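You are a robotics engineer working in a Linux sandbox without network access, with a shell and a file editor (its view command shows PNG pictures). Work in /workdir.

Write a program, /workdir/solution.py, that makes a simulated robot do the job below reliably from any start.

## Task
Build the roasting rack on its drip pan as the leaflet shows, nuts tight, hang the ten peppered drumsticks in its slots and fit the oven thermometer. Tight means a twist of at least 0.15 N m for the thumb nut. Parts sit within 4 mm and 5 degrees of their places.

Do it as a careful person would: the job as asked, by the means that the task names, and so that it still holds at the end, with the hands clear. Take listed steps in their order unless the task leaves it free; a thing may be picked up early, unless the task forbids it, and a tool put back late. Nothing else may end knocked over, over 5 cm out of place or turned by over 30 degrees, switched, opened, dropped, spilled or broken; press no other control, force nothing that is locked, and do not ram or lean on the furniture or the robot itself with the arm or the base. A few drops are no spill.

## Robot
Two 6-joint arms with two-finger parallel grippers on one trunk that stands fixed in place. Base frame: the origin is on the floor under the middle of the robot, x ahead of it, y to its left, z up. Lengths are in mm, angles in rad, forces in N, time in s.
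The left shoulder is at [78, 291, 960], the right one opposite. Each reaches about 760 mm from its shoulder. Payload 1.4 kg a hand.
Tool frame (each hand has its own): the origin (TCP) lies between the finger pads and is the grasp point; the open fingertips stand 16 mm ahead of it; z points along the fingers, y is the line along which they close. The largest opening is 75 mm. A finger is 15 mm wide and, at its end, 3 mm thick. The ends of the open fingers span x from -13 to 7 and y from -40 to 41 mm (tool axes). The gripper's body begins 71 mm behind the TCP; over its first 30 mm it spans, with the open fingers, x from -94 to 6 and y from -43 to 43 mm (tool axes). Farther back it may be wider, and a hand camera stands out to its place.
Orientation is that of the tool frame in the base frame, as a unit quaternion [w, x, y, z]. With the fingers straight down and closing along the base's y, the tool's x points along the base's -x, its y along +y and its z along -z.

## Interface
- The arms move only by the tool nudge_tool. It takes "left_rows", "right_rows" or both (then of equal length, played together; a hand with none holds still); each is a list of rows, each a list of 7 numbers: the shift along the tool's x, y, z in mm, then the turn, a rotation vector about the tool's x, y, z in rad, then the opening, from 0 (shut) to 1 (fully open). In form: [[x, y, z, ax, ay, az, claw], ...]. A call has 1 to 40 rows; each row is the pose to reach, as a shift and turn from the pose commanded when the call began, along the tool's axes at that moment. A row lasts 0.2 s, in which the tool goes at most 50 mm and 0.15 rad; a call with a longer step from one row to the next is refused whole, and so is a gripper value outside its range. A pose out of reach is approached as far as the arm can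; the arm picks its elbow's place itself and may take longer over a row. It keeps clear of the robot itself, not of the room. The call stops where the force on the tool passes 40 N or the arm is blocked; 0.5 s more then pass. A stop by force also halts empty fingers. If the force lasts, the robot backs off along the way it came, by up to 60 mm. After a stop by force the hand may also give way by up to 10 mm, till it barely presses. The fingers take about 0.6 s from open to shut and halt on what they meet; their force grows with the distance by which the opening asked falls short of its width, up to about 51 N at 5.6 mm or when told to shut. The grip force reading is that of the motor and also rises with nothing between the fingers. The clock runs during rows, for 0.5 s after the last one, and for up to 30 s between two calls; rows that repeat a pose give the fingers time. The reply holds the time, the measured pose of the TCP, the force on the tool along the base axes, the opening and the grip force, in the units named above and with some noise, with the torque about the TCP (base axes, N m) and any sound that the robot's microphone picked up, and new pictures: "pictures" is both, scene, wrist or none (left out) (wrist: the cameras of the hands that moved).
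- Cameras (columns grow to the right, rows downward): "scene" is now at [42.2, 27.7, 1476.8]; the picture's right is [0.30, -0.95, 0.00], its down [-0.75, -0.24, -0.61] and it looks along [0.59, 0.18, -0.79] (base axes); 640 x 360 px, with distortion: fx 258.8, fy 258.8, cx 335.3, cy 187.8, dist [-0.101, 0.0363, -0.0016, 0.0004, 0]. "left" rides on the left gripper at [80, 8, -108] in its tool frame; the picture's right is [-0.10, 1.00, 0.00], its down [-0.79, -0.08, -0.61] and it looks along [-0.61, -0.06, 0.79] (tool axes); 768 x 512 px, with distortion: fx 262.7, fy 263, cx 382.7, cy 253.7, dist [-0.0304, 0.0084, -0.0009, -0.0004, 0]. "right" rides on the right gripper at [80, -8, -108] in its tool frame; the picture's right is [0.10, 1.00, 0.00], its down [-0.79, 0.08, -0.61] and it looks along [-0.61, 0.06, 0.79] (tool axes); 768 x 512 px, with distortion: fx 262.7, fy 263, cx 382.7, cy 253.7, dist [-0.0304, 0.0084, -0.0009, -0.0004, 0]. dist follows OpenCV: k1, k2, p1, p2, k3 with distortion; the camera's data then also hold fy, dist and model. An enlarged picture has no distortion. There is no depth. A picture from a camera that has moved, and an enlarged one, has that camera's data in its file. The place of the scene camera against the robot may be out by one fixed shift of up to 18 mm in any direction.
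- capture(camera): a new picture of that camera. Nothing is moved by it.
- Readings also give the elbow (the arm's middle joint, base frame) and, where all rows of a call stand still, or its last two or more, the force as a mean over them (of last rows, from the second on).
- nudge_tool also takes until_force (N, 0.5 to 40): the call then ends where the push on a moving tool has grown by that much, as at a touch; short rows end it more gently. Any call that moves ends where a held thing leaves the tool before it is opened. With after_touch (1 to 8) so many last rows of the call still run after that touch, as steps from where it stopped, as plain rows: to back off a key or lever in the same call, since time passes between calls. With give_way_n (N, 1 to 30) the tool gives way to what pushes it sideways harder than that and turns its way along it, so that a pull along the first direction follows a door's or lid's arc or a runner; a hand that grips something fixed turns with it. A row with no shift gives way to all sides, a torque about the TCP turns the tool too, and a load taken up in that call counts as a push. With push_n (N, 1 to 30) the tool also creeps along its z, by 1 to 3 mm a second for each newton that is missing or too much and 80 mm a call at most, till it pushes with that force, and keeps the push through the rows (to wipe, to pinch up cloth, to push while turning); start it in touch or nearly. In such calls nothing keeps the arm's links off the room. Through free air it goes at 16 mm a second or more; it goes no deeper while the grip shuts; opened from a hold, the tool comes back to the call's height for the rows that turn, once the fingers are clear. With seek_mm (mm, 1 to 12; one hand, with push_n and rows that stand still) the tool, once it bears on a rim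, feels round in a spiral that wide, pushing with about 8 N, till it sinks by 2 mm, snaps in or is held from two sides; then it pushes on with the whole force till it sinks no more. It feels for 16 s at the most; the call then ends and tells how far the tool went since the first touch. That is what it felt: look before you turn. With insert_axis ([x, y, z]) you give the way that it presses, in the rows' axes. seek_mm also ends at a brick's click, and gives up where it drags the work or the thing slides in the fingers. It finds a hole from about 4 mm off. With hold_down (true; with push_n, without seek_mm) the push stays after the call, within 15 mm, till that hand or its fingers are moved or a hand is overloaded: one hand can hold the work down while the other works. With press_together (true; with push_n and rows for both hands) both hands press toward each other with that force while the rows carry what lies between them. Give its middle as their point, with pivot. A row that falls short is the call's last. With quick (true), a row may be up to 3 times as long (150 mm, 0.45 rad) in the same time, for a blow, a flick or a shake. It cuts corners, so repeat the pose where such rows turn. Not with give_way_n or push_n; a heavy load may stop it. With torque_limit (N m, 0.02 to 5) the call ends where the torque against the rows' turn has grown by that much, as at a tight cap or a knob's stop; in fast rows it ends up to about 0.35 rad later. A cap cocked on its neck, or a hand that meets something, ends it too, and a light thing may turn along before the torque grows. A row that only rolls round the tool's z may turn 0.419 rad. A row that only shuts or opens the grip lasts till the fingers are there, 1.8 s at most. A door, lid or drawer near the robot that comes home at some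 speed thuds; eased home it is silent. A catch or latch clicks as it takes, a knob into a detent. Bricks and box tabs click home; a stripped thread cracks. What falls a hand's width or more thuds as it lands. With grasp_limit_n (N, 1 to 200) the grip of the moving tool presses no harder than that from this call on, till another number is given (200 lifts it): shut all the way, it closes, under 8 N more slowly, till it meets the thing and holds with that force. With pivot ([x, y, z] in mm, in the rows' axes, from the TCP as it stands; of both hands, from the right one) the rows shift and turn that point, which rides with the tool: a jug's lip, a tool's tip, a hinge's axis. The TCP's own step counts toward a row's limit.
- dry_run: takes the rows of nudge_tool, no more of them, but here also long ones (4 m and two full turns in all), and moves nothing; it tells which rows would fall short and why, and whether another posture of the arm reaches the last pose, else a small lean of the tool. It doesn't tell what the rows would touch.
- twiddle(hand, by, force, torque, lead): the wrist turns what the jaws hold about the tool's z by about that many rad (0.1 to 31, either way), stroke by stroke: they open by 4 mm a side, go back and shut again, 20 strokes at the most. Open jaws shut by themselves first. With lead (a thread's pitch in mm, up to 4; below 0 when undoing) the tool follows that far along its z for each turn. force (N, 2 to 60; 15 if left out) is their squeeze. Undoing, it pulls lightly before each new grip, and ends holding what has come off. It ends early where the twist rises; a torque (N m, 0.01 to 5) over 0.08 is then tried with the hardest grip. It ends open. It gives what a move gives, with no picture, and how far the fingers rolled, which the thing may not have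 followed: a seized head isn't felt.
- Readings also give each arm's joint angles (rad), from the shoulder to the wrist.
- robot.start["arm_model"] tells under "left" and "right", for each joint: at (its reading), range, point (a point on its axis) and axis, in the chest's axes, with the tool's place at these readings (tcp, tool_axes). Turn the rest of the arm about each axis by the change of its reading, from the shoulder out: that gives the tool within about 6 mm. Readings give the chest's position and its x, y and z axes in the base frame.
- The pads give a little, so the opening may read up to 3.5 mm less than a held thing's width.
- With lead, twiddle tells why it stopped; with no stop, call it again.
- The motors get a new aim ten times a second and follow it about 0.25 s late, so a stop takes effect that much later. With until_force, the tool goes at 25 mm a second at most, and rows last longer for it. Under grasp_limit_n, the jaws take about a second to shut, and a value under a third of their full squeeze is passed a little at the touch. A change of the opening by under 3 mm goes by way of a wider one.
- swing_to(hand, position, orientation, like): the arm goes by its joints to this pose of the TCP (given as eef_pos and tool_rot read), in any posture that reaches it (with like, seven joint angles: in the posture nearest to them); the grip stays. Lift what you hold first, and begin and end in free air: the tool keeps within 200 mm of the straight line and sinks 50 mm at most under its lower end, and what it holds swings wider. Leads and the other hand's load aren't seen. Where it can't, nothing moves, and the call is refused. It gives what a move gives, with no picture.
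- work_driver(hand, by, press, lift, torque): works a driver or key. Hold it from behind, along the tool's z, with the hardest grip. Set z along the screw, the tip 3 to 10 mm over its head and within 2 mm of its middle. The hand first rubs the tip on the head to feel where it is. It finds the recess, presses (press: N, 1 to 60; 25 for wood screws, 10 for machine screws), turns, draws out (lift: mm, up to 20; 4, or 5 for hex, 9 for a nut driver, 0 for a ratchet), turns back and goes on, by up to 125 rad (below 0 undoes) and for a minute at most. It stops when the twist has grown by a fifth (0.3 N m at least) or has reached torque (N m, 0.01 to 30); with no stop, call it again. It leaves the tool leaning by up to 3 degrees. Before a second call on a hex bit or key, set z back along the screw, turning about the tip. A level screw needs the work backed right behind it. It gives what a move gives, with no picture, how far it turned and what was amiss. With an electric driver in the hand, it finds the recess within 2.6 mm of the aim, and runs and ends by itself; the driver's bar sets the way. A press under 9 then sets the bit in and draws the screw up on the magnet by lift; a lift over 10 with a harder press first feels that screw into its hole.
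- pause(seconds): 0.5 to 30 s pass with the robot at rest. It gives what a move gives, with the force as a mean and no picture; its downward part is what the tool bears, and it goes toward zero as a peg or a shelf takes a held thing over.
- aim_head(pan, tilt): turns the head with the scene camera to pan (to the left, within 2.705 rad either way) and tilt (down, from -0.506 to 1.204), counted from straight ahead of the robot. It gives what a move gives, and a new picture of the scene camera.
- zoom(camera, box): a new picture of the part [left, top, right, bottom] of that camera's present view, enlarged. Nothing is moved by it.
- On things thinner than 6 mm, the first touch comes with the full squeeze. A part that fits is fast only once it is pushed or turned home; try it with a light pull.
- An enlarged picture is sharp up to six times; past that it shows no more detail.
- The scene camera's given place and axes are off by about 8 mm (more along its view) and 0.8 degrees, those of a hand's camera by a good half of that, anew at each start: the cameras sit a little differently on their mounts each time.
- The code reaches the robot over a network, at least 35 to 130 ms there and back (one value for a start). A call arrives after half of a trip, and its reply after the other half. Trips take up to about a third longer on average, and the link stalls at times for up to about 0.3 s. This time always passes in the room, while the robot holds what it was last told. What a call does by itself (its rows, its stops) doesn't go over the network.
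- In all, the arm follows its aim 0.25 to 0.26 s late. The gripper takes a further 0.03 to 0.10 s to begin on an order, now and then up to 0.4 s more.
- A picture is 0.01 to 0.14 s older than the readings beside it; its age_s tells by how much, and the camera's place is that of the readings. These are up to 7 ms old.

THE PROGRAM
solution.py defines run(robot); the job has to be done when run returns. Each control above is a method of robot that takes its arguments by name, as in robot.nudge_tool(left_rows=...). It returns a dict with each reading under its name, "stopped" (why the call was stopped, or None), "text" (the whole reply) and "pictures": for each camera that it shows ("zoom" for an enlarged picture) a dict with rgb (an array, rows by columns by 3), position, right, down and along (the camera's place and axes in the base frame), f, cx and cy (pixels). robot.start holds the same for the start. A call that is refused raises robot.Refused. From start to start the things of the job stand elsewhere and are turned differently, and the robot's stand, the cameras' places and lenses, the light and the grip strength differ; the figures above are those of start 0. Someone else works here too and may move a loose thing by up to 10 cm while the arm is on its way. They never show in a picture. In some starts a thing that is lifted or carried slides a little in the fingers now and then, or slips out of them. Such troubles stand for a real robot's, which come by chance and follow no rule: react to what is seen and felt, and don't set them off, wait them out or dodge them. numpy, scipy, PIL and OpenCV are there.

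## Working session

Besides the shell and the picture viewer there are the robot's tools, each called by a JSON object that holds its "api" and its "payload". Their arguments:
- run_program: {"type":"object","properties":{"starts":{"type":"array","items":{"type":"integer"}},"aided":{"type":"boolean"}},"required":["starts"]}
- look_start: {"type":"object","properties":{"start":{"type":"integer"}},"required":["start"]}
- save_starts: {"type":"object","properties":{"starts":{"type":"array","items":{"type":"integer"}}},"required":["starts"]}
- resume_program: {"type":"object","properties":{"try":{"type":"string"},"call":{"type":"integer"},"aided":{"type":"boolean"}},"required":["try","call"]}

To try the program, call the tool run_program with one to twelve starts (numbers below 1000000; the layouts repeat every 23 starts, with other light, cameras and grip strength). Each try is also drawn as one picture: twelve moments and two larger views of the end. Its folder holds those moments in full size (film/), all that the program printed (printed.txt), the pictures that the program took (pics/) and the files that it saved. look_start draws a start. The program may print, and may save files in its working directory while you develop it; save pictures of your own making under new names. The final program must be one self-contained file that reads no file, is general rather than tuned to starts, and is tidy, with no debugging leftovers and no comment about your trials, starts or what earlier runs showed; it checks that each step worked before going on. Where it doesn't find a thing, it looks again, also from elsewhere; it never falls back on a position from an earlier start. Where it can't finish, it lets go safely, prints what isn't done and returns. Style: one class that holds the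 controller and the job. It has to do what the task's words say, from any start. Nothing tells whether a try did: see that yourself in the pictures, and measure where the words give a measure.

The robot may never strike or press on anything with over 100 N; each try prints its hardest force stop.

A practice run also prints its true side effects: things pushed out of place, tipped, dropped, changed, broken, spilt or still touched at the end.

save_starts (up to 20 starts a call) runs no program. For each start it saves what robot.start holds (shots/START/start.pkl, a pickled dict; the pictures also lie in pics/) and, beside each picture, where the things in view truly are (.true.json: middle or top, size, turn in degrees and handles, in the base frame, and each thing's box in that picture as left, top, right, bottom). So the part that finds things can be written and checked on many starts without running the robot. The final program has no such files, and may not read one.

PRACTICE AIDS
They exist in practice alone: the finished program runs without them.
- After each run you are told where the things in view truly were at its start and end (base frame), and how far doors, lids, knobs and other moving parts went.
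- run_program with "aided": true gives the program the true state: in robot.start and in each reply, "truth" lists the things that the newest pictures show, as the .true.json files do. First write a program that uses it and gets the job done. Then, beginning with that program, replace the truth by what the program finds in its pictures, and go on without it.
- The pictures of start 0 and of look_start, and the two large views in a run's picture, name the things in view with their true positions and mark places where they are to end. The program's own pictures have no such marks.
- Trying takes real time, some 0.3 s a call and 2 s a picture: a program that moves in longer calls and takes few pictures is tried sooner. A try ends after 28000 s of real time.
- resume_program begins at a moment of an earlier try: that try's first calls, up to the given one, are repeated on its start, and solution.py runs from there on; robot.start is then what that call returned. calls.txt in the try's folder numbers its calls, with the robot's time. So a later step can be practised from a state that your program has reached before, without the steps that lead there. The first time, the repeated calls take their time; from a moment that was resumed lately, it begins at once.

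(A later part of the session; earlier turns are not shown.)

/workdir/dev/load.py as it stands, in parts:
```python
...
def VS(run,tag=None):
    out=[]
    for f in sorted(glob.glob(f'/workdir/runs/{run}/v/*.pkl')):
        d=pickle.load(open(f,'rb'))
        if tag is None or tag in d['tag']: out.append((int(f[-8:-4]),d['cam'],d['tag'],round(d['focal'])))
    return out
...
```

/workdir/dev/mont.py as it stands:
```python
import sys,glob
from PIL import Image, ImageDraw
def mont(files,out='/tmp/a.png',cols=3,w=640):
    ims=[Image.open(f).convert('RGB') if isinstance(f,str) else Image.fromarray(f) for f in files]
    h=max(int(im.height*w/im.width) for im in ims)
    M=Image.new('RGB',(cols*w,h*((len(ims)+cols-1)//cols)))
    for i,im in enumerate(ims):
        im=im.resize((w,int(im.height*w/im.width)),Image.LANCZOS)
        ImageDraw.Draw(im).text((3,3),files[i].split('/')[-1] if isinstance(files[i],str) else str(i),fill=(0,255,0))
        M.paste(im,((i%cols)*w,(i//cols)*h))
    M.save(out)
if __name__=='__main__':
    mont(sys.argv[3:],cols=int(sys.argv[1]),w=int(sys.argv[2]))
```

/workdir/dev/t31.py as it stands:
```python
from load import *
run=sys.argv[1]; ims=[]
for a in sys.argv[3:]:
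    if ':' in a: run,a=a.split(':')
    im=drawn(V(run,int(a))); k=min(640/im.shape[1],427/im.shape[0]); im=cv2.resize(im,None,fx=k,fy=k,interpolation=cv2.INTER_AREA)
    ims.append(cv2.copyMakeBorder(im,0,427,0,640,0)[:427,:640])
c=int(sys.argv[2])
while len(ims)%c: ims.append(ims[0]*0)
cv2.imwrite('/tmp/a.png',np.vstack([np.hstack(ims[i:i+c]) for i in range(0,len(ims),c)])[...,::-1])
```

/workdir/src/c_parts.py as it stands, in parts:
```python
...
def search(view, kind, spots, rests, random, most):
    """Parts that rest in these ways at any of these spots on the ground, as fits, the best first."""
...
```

View /tmp/a.png

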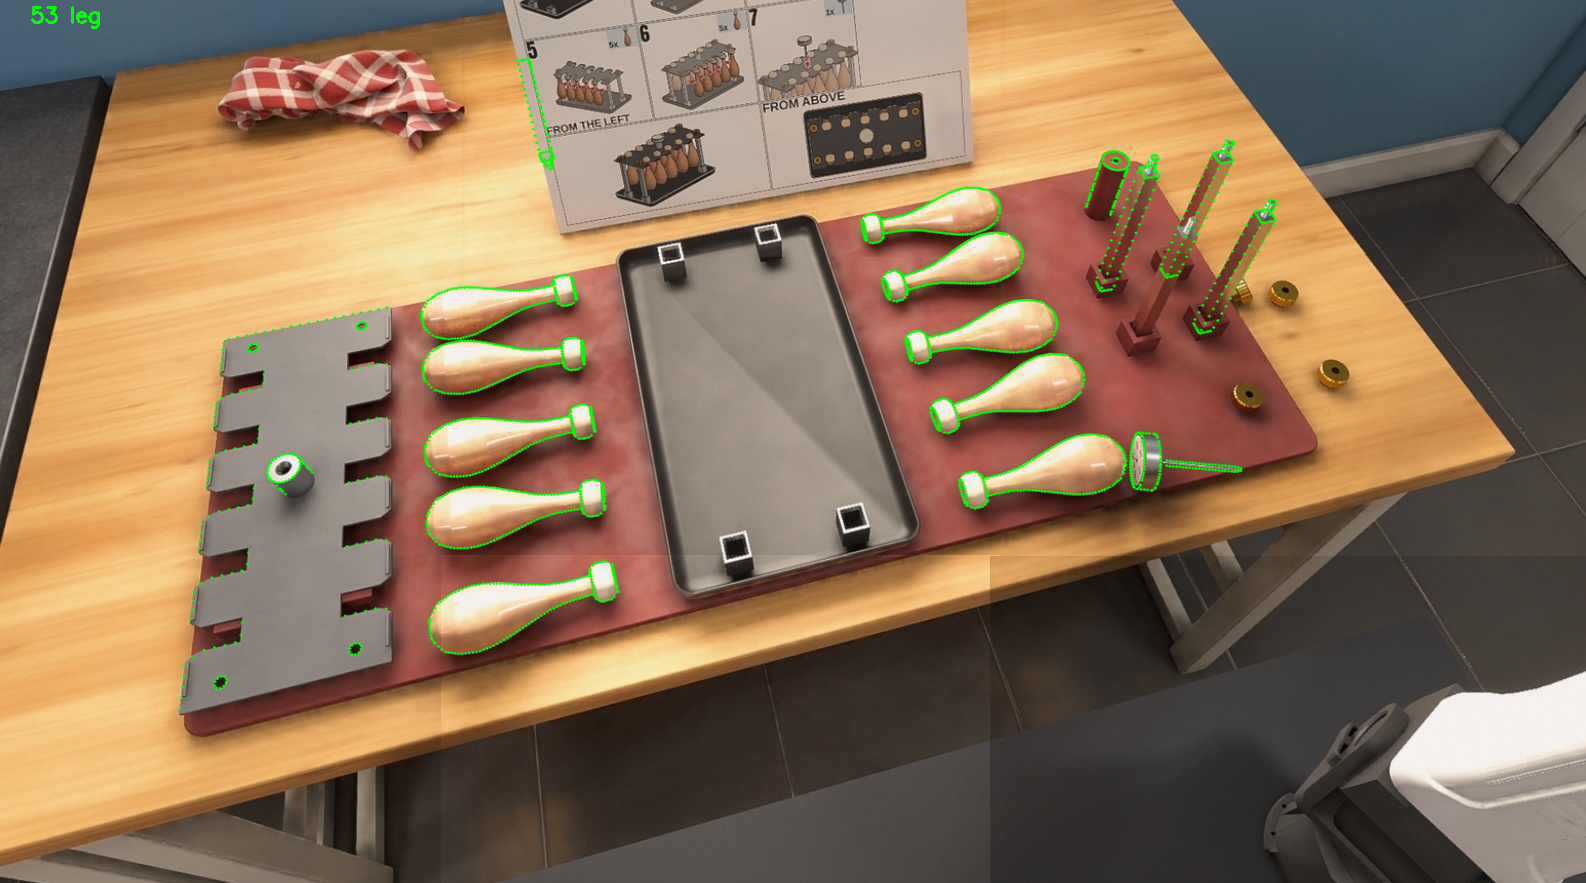

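```bash
cd /workdir/runs; grep -v "  look .* [0-9]* 0\.[6-9]" 020_start51/log.txt | sed -n '4,/^\[640 /p' | cut -c1-200 | grep -v "plumb\|settle" | head -120
```

```text
[16 13s] stock drumstick [-140.  -231.8  768.3] t93 y88 [ -62.4 -231.9  768.3] t93 y94 [  -3.  -231.9  768.3] t93 y87 [-142.6  231.3  768.3] t93 y-86 [-63.7 231.4 768.3] t93 y-93 [ 75.4 231.5 768.3] t
[16 13s] stock leg [  30.8 -399.8  897.8] t0 y-141 [ -34.1 -399.7  897.7] t0 y137 [  30.9 -334.7  897.8] t0 y-28 [ -34.3 -334.9  897.9] t0 y-93
[16 13s] stock post [ 116.5 -366.3  817.9] t0 y118
[16 13s] stock thermometer [-199.8 -573.   746.9] t179 y-139
[27 54s] gains left [ 93. 100. 111.]
[41 83s] gains right [111. 100. 107.]
[42 88s] STEP leg [143.  45. 754.]
[42 88s] PICK right leg [  30.8 -399.8  897.8] t0 y-141 at 115.0 d6 h0 l20 r0 -> [-143.  -45.  754.] t0 h90 l20 r0
[45 92s]   close True [  30.2 -399.7  898.2] t0 y111
[49 101s]   picked True right [  28.8 -399.1  941.2] F [ 0.2  0.2 -3.7] w 11.2
[52 106s]   hold 65 0.84 [-0.3 -0.5  0.8] [-0.1 -0.5 -1.5] w 11.2 tilt 0.6
[53 106s]   mouth 65 0.71 [-0.3 -0.5 -0.5]
[63 126s] PICK left leg [-143.  -45.  902.] t0 y0 at 100.0 d11 h-90 l40 r0 -> [143.  45. 754.] t0 h0 l40 r0
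[67 137s]   close True [-143.1  -44.9  901.9] t0 y-176
[71 146s]   picked True left [-141.1  -35.5  933.7] F [ 0.   0.8 -3.3] w 11.2
[74 151s]   hold 38 0.73 [-2.  -0.1  0.7] [-0.  -1.5 -0.1] w 11.2 tilt 1.8
[75 151s]   mouth 64 0.70 [ 1.8  0.1 -1.2]
[92 183s]   fitted leg scene 0.37 [142.9  45.  754.2] off [-0.1 -0.   0.2] [ 0.  -0.   0.2] TRUE [([143.0, 45.0, 837.0], 90.0, 0)]
[92 183s] STEP leg [143. -45. 754.]
[92 183s] PICK right leg [ -34.1 -399.7  897.7] t0 y137 at 115.0 d6 h-1 l20 r0 -> [-143.  -45.  754.] t0 h90 l20 r0
[95 188s]   close True [ -34.8 -399.9  898.9] t0 y101
[100 200s]   picked True right [ -38.7 -399.4  939.8] F [ 0.7 -0.2 -3.6] w 11.2
[103 205s]   hold 67 0.88 [-0.2  0.   0.4] [-0.3 -0.6 -1.2] w 11.2 tilt 0.4
[104 205s]   mouth 58 0.63 [-0.3 -0.5 -0.6]
[119 236s] PICK left leg [-143.  -45.  902.] t0 y0 at 85.0 d11 h-90 l40 r0 -> [143. -45. 754.] t0 h0 l40 r0
[123 247s]   close True [-143.   -44.2  902.1] t0 y-143
[127 256s]   picked True left [-143.6  -37.1  919.9] F [-0.5 -0.2 -3.6] w 11.2
[130 261s]   hold 37 0.71 [-3.2 -0.4  4.9] [ 0.2 -3.5 -0.1] w 11.2 tilt 3.5
[131 261s]   mouth 66 0.72 [ 2.1 -0.  -1.4]
[131 261s] RECOVER <run_path>.Trouble: a pose is out of the left arm's reach ['insist', 'fit_with_checkpoints', 'fit', 'fit', 'push_in', 'mate', 'glide', 'travel']
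[134 266s]   hold 37 0.74 [-0.6  0.1  0.2] [ 0.   0.2 -0. ] w 11.2 tilt 0.4
[135 266s]   mouth 62 0.67 [ 0.4  0.6 -0.8]
[159 315s]   hold 36 0.69 [ 1.9  0.3 -1.4] [-0.1  0.9  0.1] w 11.2 tilt 1.0
[160 315s]   mouth 63 0.68 [ 0.   0.6 -0.6]
[173 341s] STEP leg [143. -45. 754.]
[173 341s] PICK left leg [-143.   -44.2  902.1] t0 y-143 at 85.0 d11 h-91 l39 r0 -> [143. -45. 754.] t0 h0 l40 r0
[176 348s]   close True [-142.8  -43.6  902.4] t0 y-88
[181 360s]   picked True left [-144.6  -38.   922.3] F [ 2.4  0.  -4.5] w 11.2
[184 364s]   hold 38 0.76 [-2.2  0.   3.6] [-0.1 -1.3  0. ] w 11.2 tilt 1.6
[185 364s]   mouth 65 0.71 [ 2.2 -0.1 -1.4]
[210 415s]   hold 40 0.80 [-0.   0.1  0. ] [-0.  0. -0.] w 11.2 tilt 2.3
[213 418s]   mouth 503 0.78 [0. 0. 0.]
[232 456s]   fitted leg scene 0.31 [143.3 -44.6 754. ] off [0.3 0.4 0. ] [ 0.1 -0.   0.4] TRUE [([143.0, -45.0, 837.0], 90.0, 0)]
[232 456s] STEP leg [-143.   45.  754.]
[232 456s] PICK right leg [  30.9 -334.7  897.8] t0 y-28 at 115.0 d6 h1 l29 r0 -> [-143.   45.  754.] t0 h90 l29 r0
[235 462s]   close True [  30.3 -334.7  898.3] t0 y80
[241 476s] RECOVER <run_path>.Trouble: a leg slipped out of the fingers ['insist', 'fit_with_checkpoints', 'fit', 'fit', 'push_in', 'bring', 'pick_up', 'pick_up', 'check_grip']
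[246 485s] STEP leg [-143.   45.  754.]
[257 486s] stock leg [ -34.3 -334.9  897.9] t0 y-93
[257 486s] PICK right leg [ -34.3 -334.9  897.9] t0 y-93 at 115.0 d6 h89 l30 r0 -> [-143.   45.  754.] t0 h90 l29 r0
[260 497s]   close True [ -34.9 -335.8  898.5] t0 y-129
[264 507s]   picked True right [ -35.4 -338.6  940.9] F [ 0.9 -0.7 -3.1] w 11.2
[267 510s]   hold 60 0.78 [ 0.1 -0.9  1.1] [ 0.4  0.4 -0.6] w 11.2 tilt 1.6
[268 510s]   mouth 53 0.58 [ 0.   1.2 -0.9]
[287 549s]   fitted leg scene 0.37 [-143.6   45.   754. ] off [-0.6  0.   0. ] [-0. -0. -0.] TRUE [([-143.0, 45.0, 837.0], -91.0, 0)]
[287 549s] STEP leg [-143.  -45.  754.]
[298 551s] stock leg 
[299 560s]   aim_hand [ 150. -430.  750.] right
[302 562s]   look right UNMATCHED
[302 562s]   hand found leg [ 119.9 -588.6  745.9] t90 y112
[302 562s] PICK right leg [ 119.9 -588.6  745.9] t90 y112 at 100.0 d11 h-68 l50 r0 -> [-143.  -45.  754.] t0 h180 l-40 r0
[306 567s]   look right UNMATCHED
[307 567s] RECOVER <run_path>.Trouble: a leg is no longer where it was ['insist', 'fit_with_checkpoints', 'fit', 'fit', 'push_in', 'bring', 'pick_up', 'pick_up', 'close_look', 'close_look']
[310 574s] STEP leg [-143.  -45.  754.]
[321 575s] stock leg 
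[322 584s]   aim_hand [ 120. -589.  746.] right
[325 585s]   look right UNMATCHED
[326 590s]   aim_hand [ 120. -589.  746.] right
[329 591s]   look right UNMATCHED
[330 596s]   aim_hand [ 150. -430.  750.] right
[333 598s]   look right UNMATCHED
[333 598s]   hand found leg [ 112.1 -591.2  746.5] t90 y112
[333 598s] PICK right leg [ 112.1 -591.2  746.5] t90 y112 at 100.0 d11 h-67 l50 r0 -> [-143.  -45.  754.] t0 h180 l-40 r0
[337 603s]   look right UNMATCHED
[338 603s] RECOVER <run_path>.Trouble: a leg is no longer where it was ['insist', 'fit_with_checkpoints', 'fit', 'fit', 'push_in', 'bring', 'pick_up', 'pick_up', 'close_look', 'close_look']
[341 610s] STEP leg [-143.  -45.  754.]
[352 612s] stock leg 
[353 620s]   aim_hand [ 120. -589.  746.] right
[356 621s]   look right UNMATCHED
[357 625s]   aim_hand [ 120. -589.  746.] right
[360 627s]   look right 71 0.50 [ 0.3 -0.9 -0.2] [-0.2 -0.2  0.3]
[361 632s]   aim_hand [ 112. -591.  746.] right
[364 633s]   look right UNMATCHED
[365 638s]   aim_hand [ 112. -591.  746.] right
[368 640s]   look right 82 0.56 [ 0.7 -2.5 -2.2] [ 1.  -0.8  0.3]
[369 645s]   aim_hand [ 150. -430.  750.] right
[372 647s]   look right UNMATCHED
[372 647s]   hand found leg [ 120.9 -590.3  745.8] t90 y112
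[372 647s] PICK right leg [ 120.9 -590.3  745.8] t90 y112 at 100.0 d11 h-68 l50 r0 -> [-143.  -45.  754.] t0 h180 l-40 r0
[376 652s]   look right UNMATCHED
[377 652s] RECOVER <run_path>.Trouble: a leg is no longer where it was ['insist', 'fit_with_checkpoints', 'fit', 'fit', 'push_in', 'bring', 'pick_up', 'pick_up', 'close_look', 'close_look']
[380 659s] STEP leg [-143.  -45.  754.]
[391 661s] stock leg 
[392 670s]   aim_hand [ 120. -589.  746.] right
[395 672s]   look right UNMATCHED
[396 676s]   aim_hand [ 120. -589.  746.] right
[398 681s]   aim_hand [ 112. -591.  746.] right
[401 682s]   look right UNMATCHED
[402 687s]   aim_hand [ 112. -591.  746.] right
[404 692s]   aim_hand [ 121. -590.  746.] right
[407 693s]   look right UNMATCHED
[408 698s]   aim_hand [ 121. -590.  746.] right
[410 703s]   aim_hand [ 150. -430.  750.] right
[413 705s]   look right UNMATCHED
[414 711s]   aim_hand [ 150. -430.  750.] right
[417 713s]   look right 76 0.55 [ 0.6 -2.   3.5] [ 0.6 -0.4  0.2]
[418 718s]   aim_hand [ -90. -430.  750.] right
[421 720s]   look right UNMATCHED
[422 725s]   aim_hand [ -90. -430.  750.] right
[424 730s]   aim_hand [ 150. -200.  750.] right
[427 732s] PAN [ 0.5 38.3] 2.38 total [ 0.5 38.3] 2.38
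[427 732s] RECOVER <run_path>.Trouble: the pan has been pushed ['insist', 'fit_with_checkpoints', 'fit', 'fit', 'find', 'look', 'look', 'survey']
[430 739s] PAN [ 1.9 -0.7] -0.56 total [ 2.4 37.7] 1.82
[430 739s] STEP leg [-143.  -45.  754.]
[432 741s] PAN [-0.1 -5.9] -0.58 total [ 2.5 31.8] 1.25
[441 741s] stock leg [  46.  -335.1  897.8] t1 y43
[441 741s] PICK right leg [  46.  -335.1  897.8] t1 y43 at 115.0 d6 h-1 l29 r0 -> [-143.  -45.  754.] t0 h90 l29 r0
[445 750s]   look right 142 0.59 [-7.2 -4.5  2.3] [-0.2  0.   0.2]
[446 750s]   close True [  45.2 -335.7  897.3] t1 y-56
[451 762s]   picked True right [  42.7 -336.1  940.8] F [-0.1  0.4 -4.2] w 11.2
```

View /workdir/runs/020_start51/film.png

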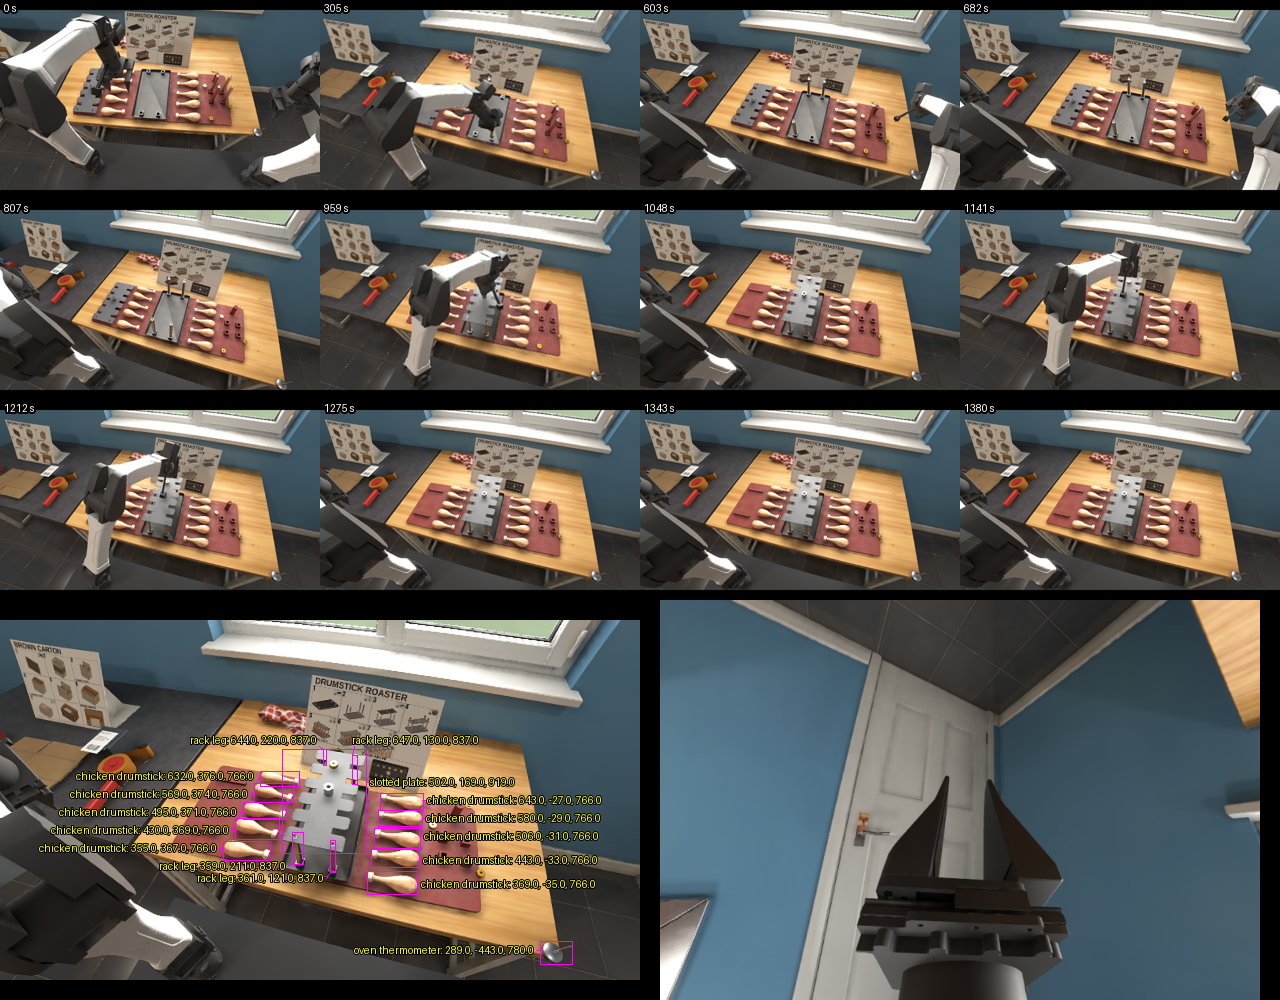

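```bash
cd /workdir/runs; grep -v "  look .* [0-9]* 0\.[6-9]" 020_start56/log.txt | sed -n '4,/^\[330 /p' | cut -c1-200 | grep -v "plumb\|settle\|mouth\|  hold" | head -70
```

```text
[16 14s] stock drumstick [ -62.7 -231.8  768.3] t93 y94 [  -3.3 -231.8  768.3] t93 y87 [-142.6  231.2  768.3] t93 y-86 [-140.3 -231.8  768.3] t93 y88 [  74.  -231.7  768.3] t93 y93 [-63.8 231.4 768.3]
[16 14s] stock leg [ -34.3 -399.7  897.8] t0 y38 [  30.8 -399.8  898. ] t0 y42 [ -24.3 -410.1  897.7] t0 y129 [  31.1 -335.   897.8] t0 y89
[16 14s] stock post [ 115.8 -367.1  817.9] t0 y128
[16 14s] stock thermometer [ 292.2 -449.5  747. ] t180 y115
[27 60s] gains left [ 92. 100. 110.]
[41 86s] gains right [114. 100. 104.]
[42 92s] STEP leg [143.  45. 754.]
[42 92s] PICK right leg [  31.1 -335.   897.8] t0 y89 at 85.0 d11 h0 l49 r0 -> [143.  45. 754.] t0 h0 l50 r0
[46 98s]   look right UNMATCHED
[47 98s]   close True [  34.1 -336.3  898.2] t1 y93
[53 112s]   picked True right [  34.2 -332.6  927.7] F [ 0.2 -0.4 -3.9] w 10.9
[57 116s]   look right UNMATCHED
[83 163s]   look right UNMATCHED
[110 210s]   look right UNMATCHED
[134 248s]   look right UNMATCHED
[161 293s]   look right UNMATCHED
[194 354s]   fitted leg scene 0.32 [142.7  45.1 754. ] off [-0.3  0.1 -0. ] [ 0.1 -0.   0.1] TRUE [([142.0, 44.0, 837.0], -90.0, 0)]
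[194 354s] STEP leg [143. -45. 754.]
[194 354s] PICK right leg [  30.8 -399.8  898. ] t0 y42 at 100.0 d11 h-98 l40 r0 -> [143. -45. 754.] t0 h0 l40 r0
[197 359s]   close True [  30.5 -398.7  898.1] t0 y112
[202 371s]   picked True right [  35.1 -393.6  929.8] F [-6.3  1.4 -2.9] w 11.2
[224 408s]   fitted leg scene 0.40 [142.9 -45.8 753.8] off [-0.1 -0.8 -0.2] [-0.2  0.  -0.5] TRUE [([142.0, -46.0, 837.0], 0.0, 0)]
[224 408s] STEP leg [-143.   45.  754.]
[224 408s] RECOVER <run_path>.Trouble: no leg is within reach ['insist', 'fit_with_checkpoints', 'fit', 'fit', 'push_in', 'bring', 'next_move', 'clearing_move']
[226 410s] STEP leg [-143.   45.  754.]
[237 412s] stock leg [340.6 204.3 746.1] t90 y-167
[237 412s] RECOVER <run_path>.Trouble: no leg is within reach ['insist', 'fit_with_checkpoints', 'fit', 'fit', 'push_in', 'bring', 'next_move', 'clearing_move']
[239 416s] STEP leg [-143.   45.  754.]
[250 418s] stock leg [304.  196.4 746.2] t90 y-168
[250 418s] RECOVER <run_path>.Trouble: no leg is within reach ['insist', 'fit_with_checkpoints', 'fit', 'fit', 'push_in', 'bring', 'next_move', 'clearing_move']
[252 422s] STEP leg [-143.   45.  754.]
[263 423s] stock leg [285.7 191.8 746. ] t90 y-167
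[263 423s] RECOVER <run_path>.Trouble: no leg is within reach ['insist', 'fit_with_checkpoints', 'fit', 'fit', 'push_in', 'bring', 'next_move', 'clearing_move']
[265 428s] STEP leg [-143.   45.  754.]
[276 429s] stock leg 
[276 429s]   aim_hand [341. 204. 746.] None
[276 429s]   aim_hand [341. 204. 746.] None
[277 438s]   aim_hand [304. 196. 746.] left
[279 442s]   aim_hand [304. 196. 746.] left
[281 445s]   aim_hand [286. 192. 746.] left
[283 449s]   aim_hand [286. 192. 746.] left
[286 460s]   aim_hand [ 150. -430.  750.] right
[289 461s]   look right UNMATCHED
[289 461s]   hand found leg [ 170.4 -567.   887.7] t1 y17
[289 461s] PICK right leg [ -14.2 -554.7  887.5] t0 y-28 at 115.0 d6 h-14 l19 r0 -> [-143.   45.  754.] t0 h90 l20 r0
[293 467s]   look right UNMATCHED
[294 467s] RECOVER <run_path>.Trouble: a leg is no longer where it was ['insist', 'fit_with_checkpoints', 'fit', 'fit', 'push_in', 'bring', 'pick_up', 'pick_up', 'close_look', 'close_look']
[297 473s] STEP leg [-143.   45.  754.]
[308 474s] stock leg [ 170.4 -567.   887.7] t1 y17
[308 474s] PICK right leg [ 170.4 -567.   887.7] t1 y17 at 85.0 d11 h16 l59 r0 -> [-143.   45.  754.] t0 h90 l59 r0
[312 484s]   look right UNMATCHED
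[313 484s] RECOVER <run_path>.Trouble: a leg is no longer where it was ['insist', 'fit_with_checkpoints', 'fit', 'fit', 'push_in', 'bring', 'pick_up', 'pick_up', 'close_look', 'close_look']
[316 490s] STEP leg [-143.   45.  754.]
[327 492s] stock leg 
[328 500s]   aim_hand [286. 192. 746.] left
[330 504s]   aim_hand [286. 192. 746.] left
```

```bash
cd /workdir/dev; sed -n '/^\[53 /,/^\[194 /p' ../runs/020_start56/log.txt | cut -c1-160 | head -50; python - <<'E'
from load import *
print([v for v in VS('020_start56') if 40<v[0]<90])
E
python t31.py 020_start56 3 44 47 55 58 59 81
```

```text
[53 112s]   picked True right [  34.2 -332.6  927.7] F [ 0.2 -0.4 -3.9] w 10.9
[57 116s]   look right UNMATCHED
[58 116s]   hold 52 0.74 [ 1.4  0.9 -1.5] [-0.7  0.7 -0.6] w 10.9 tilt 2.2
[59 116s]   mouth 28 0.61 [-2.4 -1.2 -1.2]
[63 127s]   settle 3 [ 1.3 -4.2 -1.9]
[64 128s]   plumb 29>18 aim [140.6  43.8] from [ 1.3 -4.2 27.2] to [ 4.7  1.6 25. ] F [1. 0. 2.]
[68 137s]   settle 3 [-1.4  0.2 -1.9]
[69 139s]   plumb 29>18 aim [140.5  43.7] from [-1.4  0.2 27.2] to [ 5.8  2.5 24.1] F [7. 2. 1.]
[72 146s]   settle 2 [-0.1 -0.2  1.7]
[73 148s]   plumb 29>18 aim [140.8  43.9] from [-0.1 -0.2 30.8] to [ 4.2  3.7 25.6] F [2. 1. 2.]
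[77 157s]   settle 3 [-1.3  0.8  1.4]
[78 158s]   plumb 29>18 aim [141.5  44.2] from [-1.3  0.8 30.5] to [ 6.1  1.5 23.9] F [6. 4. 2.]
[83 163s]   look right UNMATCHED
[84 163s]   hold 50 0.79 [ 3.   0.5 -4.3] [-0.3  2.2 -0.1] w 10.9 tilt 2.3
[85 163s]   mouth 8 1.00 [-1.5  0.8 -0.3]
[89 173s]   settle 3 [2.1 0.2 6.1]
[90 175s]   plumb 29>18 aim [141.5  45.8] from [ 2.1  0.2 35.2] to [ 1.2 -0.  21.4] F [6. 4. 5.]
[91 176s]   plumb 18>6 aim [141.5  45.8] from [ 1.2 -0.  21.4] to [ 7.2 -0.3 19.2] F [-1.  0.  2.]
[94 183s]   settle 2 [-0.3  0.4  0. ]
[95 185s]   plumb 29>18 aim [141.5  45.8] from [-0.3  0.4 29.1] to [ 2.3  1.7 24.2] F [0. 0. 2.]
[99 194s]   settle 3 [0.8 1.6 4.6]
[100 196s]   plumb 29>18 aim [141.7  45.4] from [ 0.8  1.6 33.7] to [ 2.7  2.4 23.8] F [-0.  0.  1.]
[104 205s]   settle 3 [-0.9 -0.6 -2.3]
[105 206s]   plumb 29>18 aim [141.6  45.4] from [-0.9 -0.6 26.8] to [ 2.5  2.2 23.3] F [-1. -2.  1.]
[110 210s]   look right UNMATCHED
[111 210s]   hold 47 0.75 [ 2.4 -1.4 -5.4] [ 0.   2.7 -0.7] w 10.7 tilt 2.9
[114 213s]   mouth 562 0.85 [0. 0. 0.]
[117 220s]   settle 2 [-0.5 -0.2  1.1]
[118 222s]   plumb 29>18 aim [143.  45.] from [-0.5 -0.2 30.2] to [ 5.3  2.8 26.2] F [1. 0. 3.]
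[121 227s]   plumb 29>18 aim [143.7  45.1] from [ 0.4  0.  30.5] to [ 4.4  2.8 26.4] F [4. 2. 5.]
[124 233s]   plumb 29>18 aim [142.8  45.6] from [ 0.1 -0.3 28.5] to [ 3.7  2.2 26.3] F [2. 0. 4.]
[128 242s]   settle 3 [-1.5 -0.  -1.1]
[129 244s]   plumb 29>18 aim [141.4  44.5] from [-1.5 -0.  28. ] to [ 0.8  1.9 24.6] F [1. 1. 3.]
[134 248s]   look right UNMATCHED
[135 248s]   hold 48 0.75 [ 1.8 -0.4 -2.7] [-0.1  1.9 -0.2] w 10.7 tilt 1.8
[138 250s]   mouth 536 0.84 [0. 0. 0.]
[141 256s]   plumb 29>18 aim [143.  45.] from [ 0.5 -0.  29.1] to [ 3.2  2.4 26.2] F [-2. -2.  2.]
[145 266s]   settle 3 [1.5 1.9 3.6]
[146 267s]   plumb 29>18 aim [142.2  44.8] from [ 1.5  1.9 32.7] to [ 2.3  2.8 26.2] F [-2. -2.  2.]
[150 276s]   settle 3 [ 0.7  0.1 -0.3]
[151 278s]   plumb 29>18 aim [142.3  44.8] from [ 0.7  0.1 28.8] to [ 6.7  2.5 26.4] F [4. 3. 5.]
[155 287s]   settle 3 [2.1 0.6 3.2]
[156 289s]   plumb 29>18 aim [141.9  44.8] from [ 2.1  0.6 32.3] to [ 2.1  2.1 26. ] F [ 0. -0.  3.]
[161 293s]   look right UNMATCHED
[162 293s]   hold 51 0.81 [-1.2 -0.2  3.3] [ 0.5 -2.5  0.5] w 10.7 tilt 2.4
[165 295s]   mouth 542 0.84 [0. 0. 0.]
[169 305s]   settle 3 [-0.2 -0.6 -2.2]
[170 306s]   plumb 29>18 aim [143.  45.] from [-0.2 -0.6 26.9] to [ 0.  1. 24.] F [6. 4. 4.]
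[174 316s]   settle 3 [-0.1  0.5 -2.1]
[175 317s]   plumb 29>18 aim [143.6  45.4] from [-0.1  0.5 27. ] to [ 4.2  5.4 25.5] F [-2. -3.  3.]
[(41, 'right', '', 263), (44, 'right', 'leg', 263), (45, 'scene', 'leg', 266), (46, 'scene', 'leg', 694), (47, 'right', 'leg', 396), (55, 'right', 'leg', 263), (56, 'scene', 'leg', 266), (57, 'scene', 'leg', 694), (58, 'right', 'leg', 284), (59, 'right', 'leg', 893), (81, 'right', 'leg', 263), (82, 'scene', 'leg', 266), (83, 'scene', 'leg', 694), (84, 'right', 'leg', 284), (85, 'right', 'leg', 791)]
```

View /tmp/a.png

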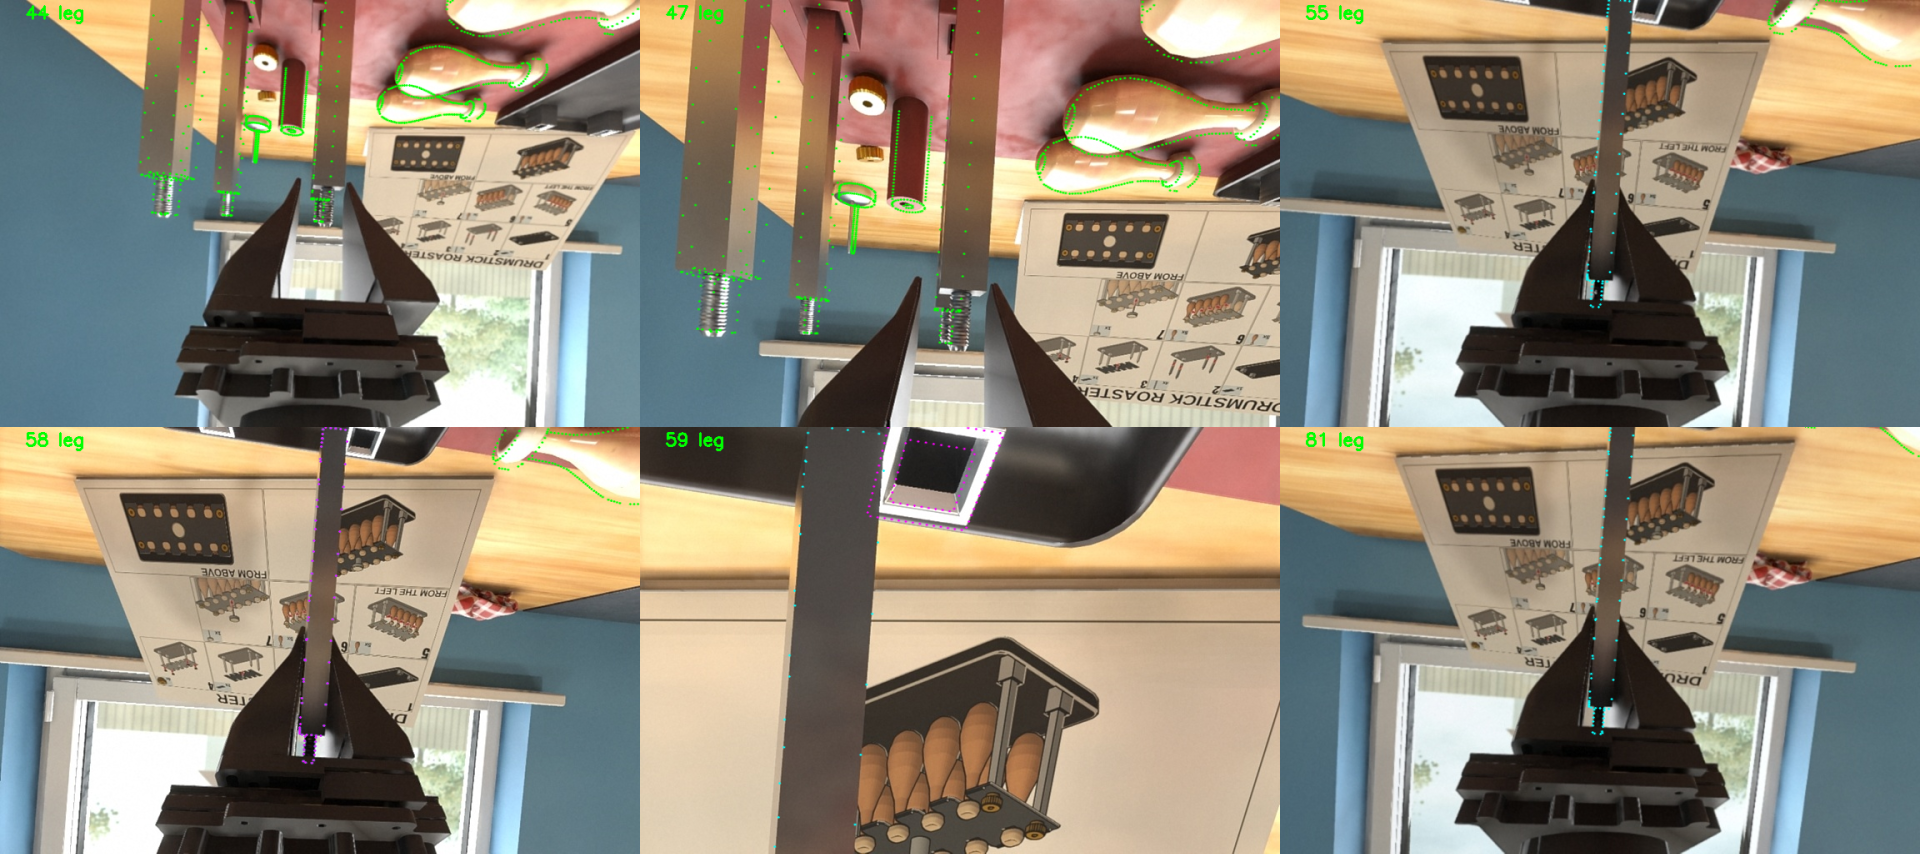

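```bash
cd /workdir/runs; python - <<'E'
import re,glob
for f in sorted(glob.glob('018_*/log.txt')+glob.glob('020_*/log.txt')):
    L=open(f).read().split('\n'); lay=[l.split()[-1] for l in L if 'layout' in l][:1]
    out=[];cur=None
    for l in L:
        m=re.match(r'\[(\d+) (\d+)s\] STEP (\w+)',l)
        if m:
            if cur: out.append('%s =%ds'%(' '.join(cur[1]),int(m[2])-cur[0]))
            cur=[int(m[2]),[]] if m[3]=='leg' else None
            if m[3]!='leg': break
        elif cur:
            m=re.search(r'PICK (\w)\w+ leg .* at (\d+).0 d\d+ h(\S+) l(\S+) .* h(\S+) l(\S+) ',l)
            if m: cur[1].append('%s%s/%s'%(m[1],m[2],m[6]))
            if 'RECOVER' in l: cur[1].append('!')
    print(f[:11],lay,' | '.join(out[:6]))
E
```

```text
018_start20 ['-1'] r115/20 l115/29 =80s | r115/-50 =91s | r115/20 =65s | r115/9 =54s
018_start21 ['-1'] r115/20 l100/40 =98s | r85/50 =46s | r115/20 =46s | r115/20 =82s
018_start22 ['-1'] r115/20 l115/20 =89s | r115/9 l115/29 =85s | r115/29 =52s | r115/9 =43s
018_start48 ['2'] l100/40 =51s | r115/20 l115/29 =93s | r115/29 =49s | r115/20 =45s
018_start49 ['3'] r115/20 l115/29 =84s | r100/-50 =48s | r115/20 =43s | r115/9 =37s
018_start52 ['6'] r115/20 l115/29 =99s | r115/29 =50s | r115/20 =45s | r115/9 =44s
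018_start54 ['8'] r115/20 l100/40 =145s | r85/50 =77s | r115/29 =48s | r115/20 =43s
018_start57 ['11'] r85/50 =40s | r100/40 =43s | r115/20 =45s | r115/20 =41s
018_start59 ['13'] r115/20 l85/50 =112s | r85/50 =54s | r115/20 =74s | r115/20 =43s
018_start60 ['14'] r115/20 l100/40 =106s | r100/29 =45s | r115/20 =45s | r115/9 =45s
018_start61 ['15'] r85/50 =46s | r100/40 =43s | r115/20 =37s | r115/20 =39s
018_start65 ['19'] r115/20 l85/50 =237s | r85/40 ! =49s | r85/40 =44s | r115/20 =43s | r115/20 =43s
020_start46 ['0'] r115/20 l115/29 =89s | r115/20 l100/29 =87s | r115/29 =46s | r115/20 =56s
020_start50 ['4'] r115/20 l115/29 =89s | r115/20 l100/40 =78s | r115/20 =44s | r115/20 =38s
020_start51 ['5'] r115/20 l100/40 =95s | r115/20 l85/40 ! =158s | l85/40 =115s | r115/29 ! =29s | r115/29 =64s | r100/-40 ! =25s
020_start53 ['7'] l100/40 =47s | r115/20 l115/29 =87s | r115/29 =61s | r115/20 =43s
020_start55 ['9'] r115/20 l100/40 =81s | r85/50 =95s | r115/20 =124s | r115/20 =42s
020_start56 ['10'] r85/50 =262s | r100/40 =54s | ! =2s | ! =6s | ! =6s | ! =6s
020_start58 ['12'] r85/50 ! =58s | r85/50 ! =11s | r85/50 ! =33s | r85/50 ! =19s | r85/70 r85/70 ! =22s | r85/70 ! =16s
020_start62 ['16'] r115/20 l85/50 =87s | r85/40 ! =49s | r85/40 =66s | r115/20 =42s | r115/20 =48s
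020_start63 ['17'] r115/20 l100/40 =94s | r85/50 =44s | r115/20 =42s | r115/20 =42s
020_start64 ['18'] r115/20 l115/29 =136s | r100/40 =55s | r115/20 =39s | r115/20 =37s
020_start77 ['8'] r115/20 l100/40 =89s | r85/50 =123s | r115/29 =45s | r115/20 =43s
020_start88 ['19'] r115/20 l85/50 =98s | r85/40 ! =46s | r85/40 =51s | r115/20 =44s | r115/20 =44s
```

```bash
cd /workdir/runs; f(){ awk -v a=$2 -v b=$3 '{n=substr($1,2)+0; if(n>=a&&n<=b) print}' 020_start$1/log.txt | cut -c1-210; }; echo == 46; f 46 1040 1099; echo == 53; f 53 1020 1145
```

```text
== 46
[1044 2194s]   fitted drumstick scene 0.46 [  0.5 -43.  907.6] off [0.5 1.5 0.6] [ 0.2 -0.1  3. ] TRUE [([1.0, -42.0, 858.0], 78.0, 0)]
[1044 2194s] STEP drumstick [-54.  -44.5 907. ]
[1044 2194s] PICK right drumstick [  73.6 -232.2  768.3] t93 y93 at 8.0 d8 h93 l26 r0 -> [-54. -44. 907.] t0 h90 l29 r0
[1048 2202s]   look right 79 0.54 [0.8 0.9 1.9] [ 0.4 -0.  -0.2]
[1049 2202s]   close True [  74.  -233.7  768.2] t93 y92
[1053 2214s]   picked True right [  70.9 -223.3  927.6] F [-0.6  0.7 -4.4] w 26.6
[1054 2214s]   look right 115 0.71 [-0.2  0.6  0.6] [ 0.2  0.  -0.1]
[1054 2214s]   hold 87 0.65 [-0.2 -0.5  1.2] [-0.1  1.7  0.2] w 26.6 tilt 2.0
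[1054 2214s]   straight h90 l29 r0 -> h89 l30 r0 askew 0.1 kn [-0.8 -0.5  6.3]
[1056 2217s]   look right 129 0.69 [ 1.4 -0.6 -0.3] [-0.1 -0.3 -0. ]
[1056 2217s]   hold 87 0.66 [-0.4 -0.   0.5] [-0.2  1.4  0.3] w 26.6 tilt 1.8
[1056 2217s]   straight h89 l30 r0 -> h89 l31 r0 askew 0.2 kn [-1.3 -0.6  6.9]
[1059 2221s]   look right 111 0.61 [ 0.1 -0.3 -0.5] [-0.1 -0.1  0.2]
[1062 2229s]   settle 3 [ 1.1 -1.7  1.6]
[1069 2240s]   fitted drumstick scene 0.52 [-55.8 -45.2 906.8] off [-1.8 -0.7 -0.2] [ 0.4 -0.2 -5.7] TRUE [([-56.0, -45.0, 858.0], 91.0, 0)]
[1069 2240s] STEP drumstick [-108.   -44.5  907. ]
[1069 2240s] PICK right drumstick [ 132.6 -231.9  768.3] t93 y86 at 8.0 d8 h71 l37 r0 -> [-108.  -44.  907.] t0 h45 l20 r0
[1073 2249s]   look right UNMATCHED
[1074 2249s]   close True [ 130.6 -234.2  766.6] t95 y85
[1077 2257s]   settle 2 [0.5 0.5 0.1]
[1079 2263s]   picked True right [ 127.5 -226.9  923.3] F [-7.9 -0.9 -5.5] w 26.3
[1082 2265s]   look right 111 0.55 [-0.1  1.   1.4] [ 0.4  0.  -0. ]
[1082 2265s]   hold 58 0.45 [-1.2 -2.1 -2.1] [12.2 -7.4 -2. ] w 26.3 tilt 12.5
[1082 2265s]   straight h45 l20 r0 -> h45 l20 r0 askew 16.4 kn [ 0.3 -0.5  4.4]
[1087 2272s]   look right 97 0.66 [-0.2 -0.7 -0.4] [-0.3 -0.1  0.2]
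[1087 2272s]   hold 88 0.68 [-0.2 -1.4 -2.8] [13.   5.6 -1.6] w 26.3 tilt 14.5
[1087 2272s]   straight h45 l20 r0 -> h45 l20 r0 askew 14.0 kn [-0.5 -0.2  2.1]
[1090 2276s]   look right 99 0.68 [ 1.1 -2.3 -0.1] [-0.5 -0.2  0.2]
[1093 2285s]   settle 3 [  0.2 -19.2   1. ]
[1096 2289s]   ! nudge_tool ['heard: thud']
[1099 2296s] PAN [-2.9  7.8] -2.62 total [-2.9  7.8] -2.62
[1099 2296s] RECOVER <run_path>.Trouble: the pan has been pushed ['insist', 'fit_with_checkpoints', 'fit', 'fit', 'hang_drumstick', 'confirm', 'rack_view', 'survey']
== 53
[1020 2094s]   picked True right [  74.7 -221.3  934.8] F [-0.6 -0.4 -4. ] w 26.3
[1021 2094s]   look right 115 0.70 [-0.9  0.8  1.3] [0.3 0.1 0.1]
[1021 2094s]   hold 103 0.75 [ 0.5 -0.3  0.1] [-0.4 14.5  0.8] w 26.3 tilt 14.5
[1021 2094s]   straight h90 l29 r0 -> h89 l33 r0 askew 0.6 kn [-1.4 -0.4  6.7]
[1023 2097s]   look right 121 0.66 [ 0.2 -0.1  0.6] [ 0.  -0.1  0. ]
[1023 2097s]   hold 103 0.77 [-0.1 -0.1  0.3] [-0.5  2.   0.9] w 26.3 tilt 2.3
[1023 2097s]   straight h89 l33 r0 -> h89 l35 r0 askew 0.4 kn [-1.7 -0.6  7.1]
[1028 2102s]   look right 105 0.56 [ 0.7 -0.7  0.5] [-0.1 -0.2  0. ]
[1031 2111s]   settle 3 [ 0.7 -0.5  3.7]
[1038 2121s]   fitted drumstick scene 0.46 [  0.3 -47.7 908.1] off [ 0.3 -3.2  1.1] [  0.5  -0.2 -13.6] TRUE [([2.0, -47.0, 858.0], 88.0, 0)]
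[1039 2126s]   aim_hand [  0. -44. 915.] left
[1040 2126s]   look left 117 0.68 [ 0.2  1.3 -0.7] [0.3 0.  0.1]
[1041 2126s]   fitted drumstick left 0.41 [ -0.9 -46.4 908.3] off [-0.9 -1.9  1.3] [-0.  -0.3  5.9] TRUE [([2.0, -47.0, 858.0], 88.0, 0)]
[1041 2126s] STEP drumstick [-54.  -44.5 907. ]
[1041 2126s] PICK right drumstick [ 133.7 -231.1  768.3] t93 y87 at 8.0 d8 h86 l26 r0 -> [-54. -44. 907.] t0 h90 l29 r0
[1044 2137s]   look right 109 0.63 [0.1 0.7 1.5] [ 0.3 -0.   0.2]
[1045 2137s]   close True [ 132.4 -231.8  768.3] t93 y85
[1049 2147s]   settle 3 [ 0.1 -1.  -1.2]
[1051 2153s]   picked True right [ 131.7 -224.   929.5] F [-7.2 -0.7 -4.7] w 26.3
[1052 2153s]   look right 110 0.70 [-0.9  0.9  0.9] [ 0.3  0.2 -0. ]
[1052 2153s]   hold 98 0.72 [ 0.2 -0.4  0.3] [-0.5 11.3  1. ] w 26.3 tilt 11.3
[1052 2153s]   straight h90 l29 r0 -> h89 l40 r0 askew 0.1 kn [-2.  -0.5  7. ]
[1054 2156s]   look right 121 0.62 [ 0.5 -0.2  0.5] [ 0.  -0.1 -0. ]
[1054 2156s]   hold 90 0.68 [-0.1  0.2  0.2] [-0.5  0.2  1. ] w 26.3 tilt 0.8
[1054 2156s]   straight h89 l40 r0 -> h89 l40 r0 askew 0.0 kn [-2.1 -0.5  7.2]
[1059 2162s] PAN [-1.3 -0.5] -0.52 total [-1.3 -0.5] -0.52
[1062 2164s]   look right 103 0.53 [-0.7 -2.6  0. ] [-0.   0.1 -0.2]
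[1065 2172s]   settle 3 [ -3.1 -18.8   1.7]
[1071 2182s] PAN [-0.2  6.2] -1.57 total [-1.4  5.7] -2.09
[1072 2182s]   fitted drumstick scene 0.00 [-62.1 -44.8 906.2] off [-8.1 -0.3 -0.8] [ 0.2  0.  -1.5] TRUE [([2.1, -46.7, 858.0], 86.0, 0)]
[1073 2187s]   aim_hand [-54. -44. 915.] left
[1074 2187s]   look left 129 0.71 [-1.1 -2.5 -0.4] [ 0.2  0.  -0.3]
[1075 2187s]   fitted drumstick left 0.13 [-52.2 -46.6 908.4] off [ 1.8 -2.1  1.4] [ 0.1 -0.  -2.3] TRUE [([2.1, -46.7, 858.0], 86.0, 0)]
[1075 2187s] RECOVER <run_path>.Trouble: a drumstick is not in its place ['insist', 'fit_with_checkpoints', 'fit', 'fit', 'hang_drumstick', 'confirm']
[1078 2192s] STEP drumstick [-54.  -44.5 907. ]
[1078 2192s]   reclaim?
[1081 2194s]   fitted drumstick scene 0.00 [-61.1 -45.5 905.8] off [-7.1 -1.  -1.2] [ 0.4 -0.2  1.7] TRUE [([2.1, -46.7, 858.0], 86.0, 0)]
[1092 2196s] stock drumstick [154.2 236.4 758.4] t93 y-98
[1092 2196s] RECOVER <run_path>.Trouble: no drumstick is within reach ['insist', 'fit_with_checkpoints', 'fit', 'fit', 'hang_drumstick', 'bring', 'next_move', 'clearing_move']
[1094 2202s] STEP drumstick [-54.  -44.5 907. ]
[1094 2202s]   reclaim?
[1097 2203s]   fitted drumstick scene 0.00 [-61.1 -45.2 905.6] off [-7.1 -0.7 -1.4] [ 0.3 -0.2  1.8] TRUE [([2.1, -46.7, 858.0], 86.0, 0)]
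[1108 2205s] stock drumstick [146.9 217.  768.3] t93 y-93
[1108 2205s] PICK left drumstick [146.9 217.  768.3] t93 y-93 at 8.0 d8 h-93 l26 r0 -> [-54. -44. 907.] t0 h-90 l20 r0
[1112 2217s]   look left 78 0.52 [0.2 0.3 0.5] [-0.1 -0.1 -0.1]
[1113 2217s]   close True [128.2 229.3 768.9] t94 y-86
[1113 2217s]   picked False left [139.  146.1 820. ] F [-7.5  0.7  0.5] w 43.9
[1113 2217s] PICK left drumstick [128.2 229.3 768.9] t94 y-86 at 8.0 d8 h-85 l25 r-1 -> [-54. -44. 907.] t0 h-90 l20 r0
[1115 2219s]   look left 93 0.61 [0.5 0.2 0.7] [-0.  -0.2 -0. ]
[1116 2219s]   close True [128.2 229.5 768.9] t95 y-86
[1119 2227s]   settle 2 [-0.9 -0.2 -0.5]
[1121 2233s]   picked True left [126.7 219.9 925.9] F [-14.7  -4.1  -5.4] w 26.6
[1124 2234s]   look left 97 0.54 [ 0.6 -0.5  0.7] [-0.2 -0.2 -0.1]
[1124 2234s]   hold 87 0.66 [-0.3  0.5  0.1] [-2.4  1.3 -0.4] w 26.6 tilt 2.0
[1124 2234s]   straight h-90 l20 r0 -> h-90 l20 r-1 askew 0.6 kn [0.7 0.2 6.1]
[1126 2246s]   look left 55 0.73 [ 0.6  2.5 -1.5] [ 0.8 -0.2  0.2]
[1126 2246s]   hold 21 0.51 [-1.9 -1.3  5.1] [ 12.  -36.7  -3.6] w 26.6 tilt 38.3
[1126 2246s]   straight h-90 l20 r-1 -> h-92 l-13 r11 askew 3.0 kn [ 3.9  0.5 11.2]
[1129 2254s]   look left 77 0.67 [-1.   1.1 -0.8] [ 0.3  0.2 -0. ]
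[1132 2262s]   settle 3 [-0.1 -2.5  1.8]
[1139 2272s]   fitted drumstick scene 0.47 [-52.9 -47.9 908.1] off [ 1.1 -3.4  1.1] [-1.  -0.2 -4.1] TRUE [([-52.8, -49.7, 858.0], -96.0, 2)]
[1140 2278s]   aim_hand [-54. -44. 915.] right
[1141 2278s]   look right 109 0.64 [ 1.1  0.  -0.7] [-0.1 -0.  -0.1]
[1142 2278s]   fitted drumstick right 0.50 [-52.6 -49.3 908. ] off [ 1.4 -4.8  1. ] [ 0.5 -0.9 -3.2] TRUE [([-52.8, -49.7, 858.0], -96.0, 2)]
[1142 2278s] RECOVER <run_path>.Trouble: a drumstick sits 3.8 mm off its place ['insist', 'fit_with_checkpoints', 'fit', 'fit', 'hang_drumstick', 'confirm']
[1145 2286s] STEP drumstick [-54.  -44.5 907. ]
[1145 2286s]   reclaim?
```

```bash
cd /workdir/dev; python - <<'E'
from load import *
print([v for v in VS('020_start53') if 1050<v[0]<1076])
print([v for v in VS('020_start46') if 1070<v[0]<1100])
E
python t31.py 020_start53 3 1054 1057 1059 1060 1062 020_start46:1090
```

```text
[(1052, 'right', 'drumstick', 263), (1054, 'right', 'drumstick', 263), (1057, 'right', 'drumstick', 263), (1058, 'scene', 'drumstick', 268), (1059, 'scene', 'drumstick', 599), (1060, 'right', 'drumstick', 263), (1061, 'scene', 'drumstick', 268), (1062, 'scene', 'drumstick', 599), (1070, 'scene', 'drumstick', 268), (1071, 'scene', 'drumstick', 599), (1072, 'scene', 'drumstick', 1316), (1074, 'left', 'drumstick', 263), (1075, 'left', 'drumstick', 888)]
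[(1071, 'right', 'drumstick', 263), (1072, 'scene', 'drumstick', 252), (1073, 'scene', 'drumstick', 640), (1074, 'right', 'drumstick', 284), (1080, 'right', 'drumstick', 263), (1081, 'scene', 'drumstick', 252), (1082, 'scene', 'drumstick', 635), (1087, 'right', 'drumstick', 263), (1090, 'right', 'drumstick', 263), (1098, 'scene', 'drumstick', 252), (1099, 'scene', 'drumstick', 640)]
```

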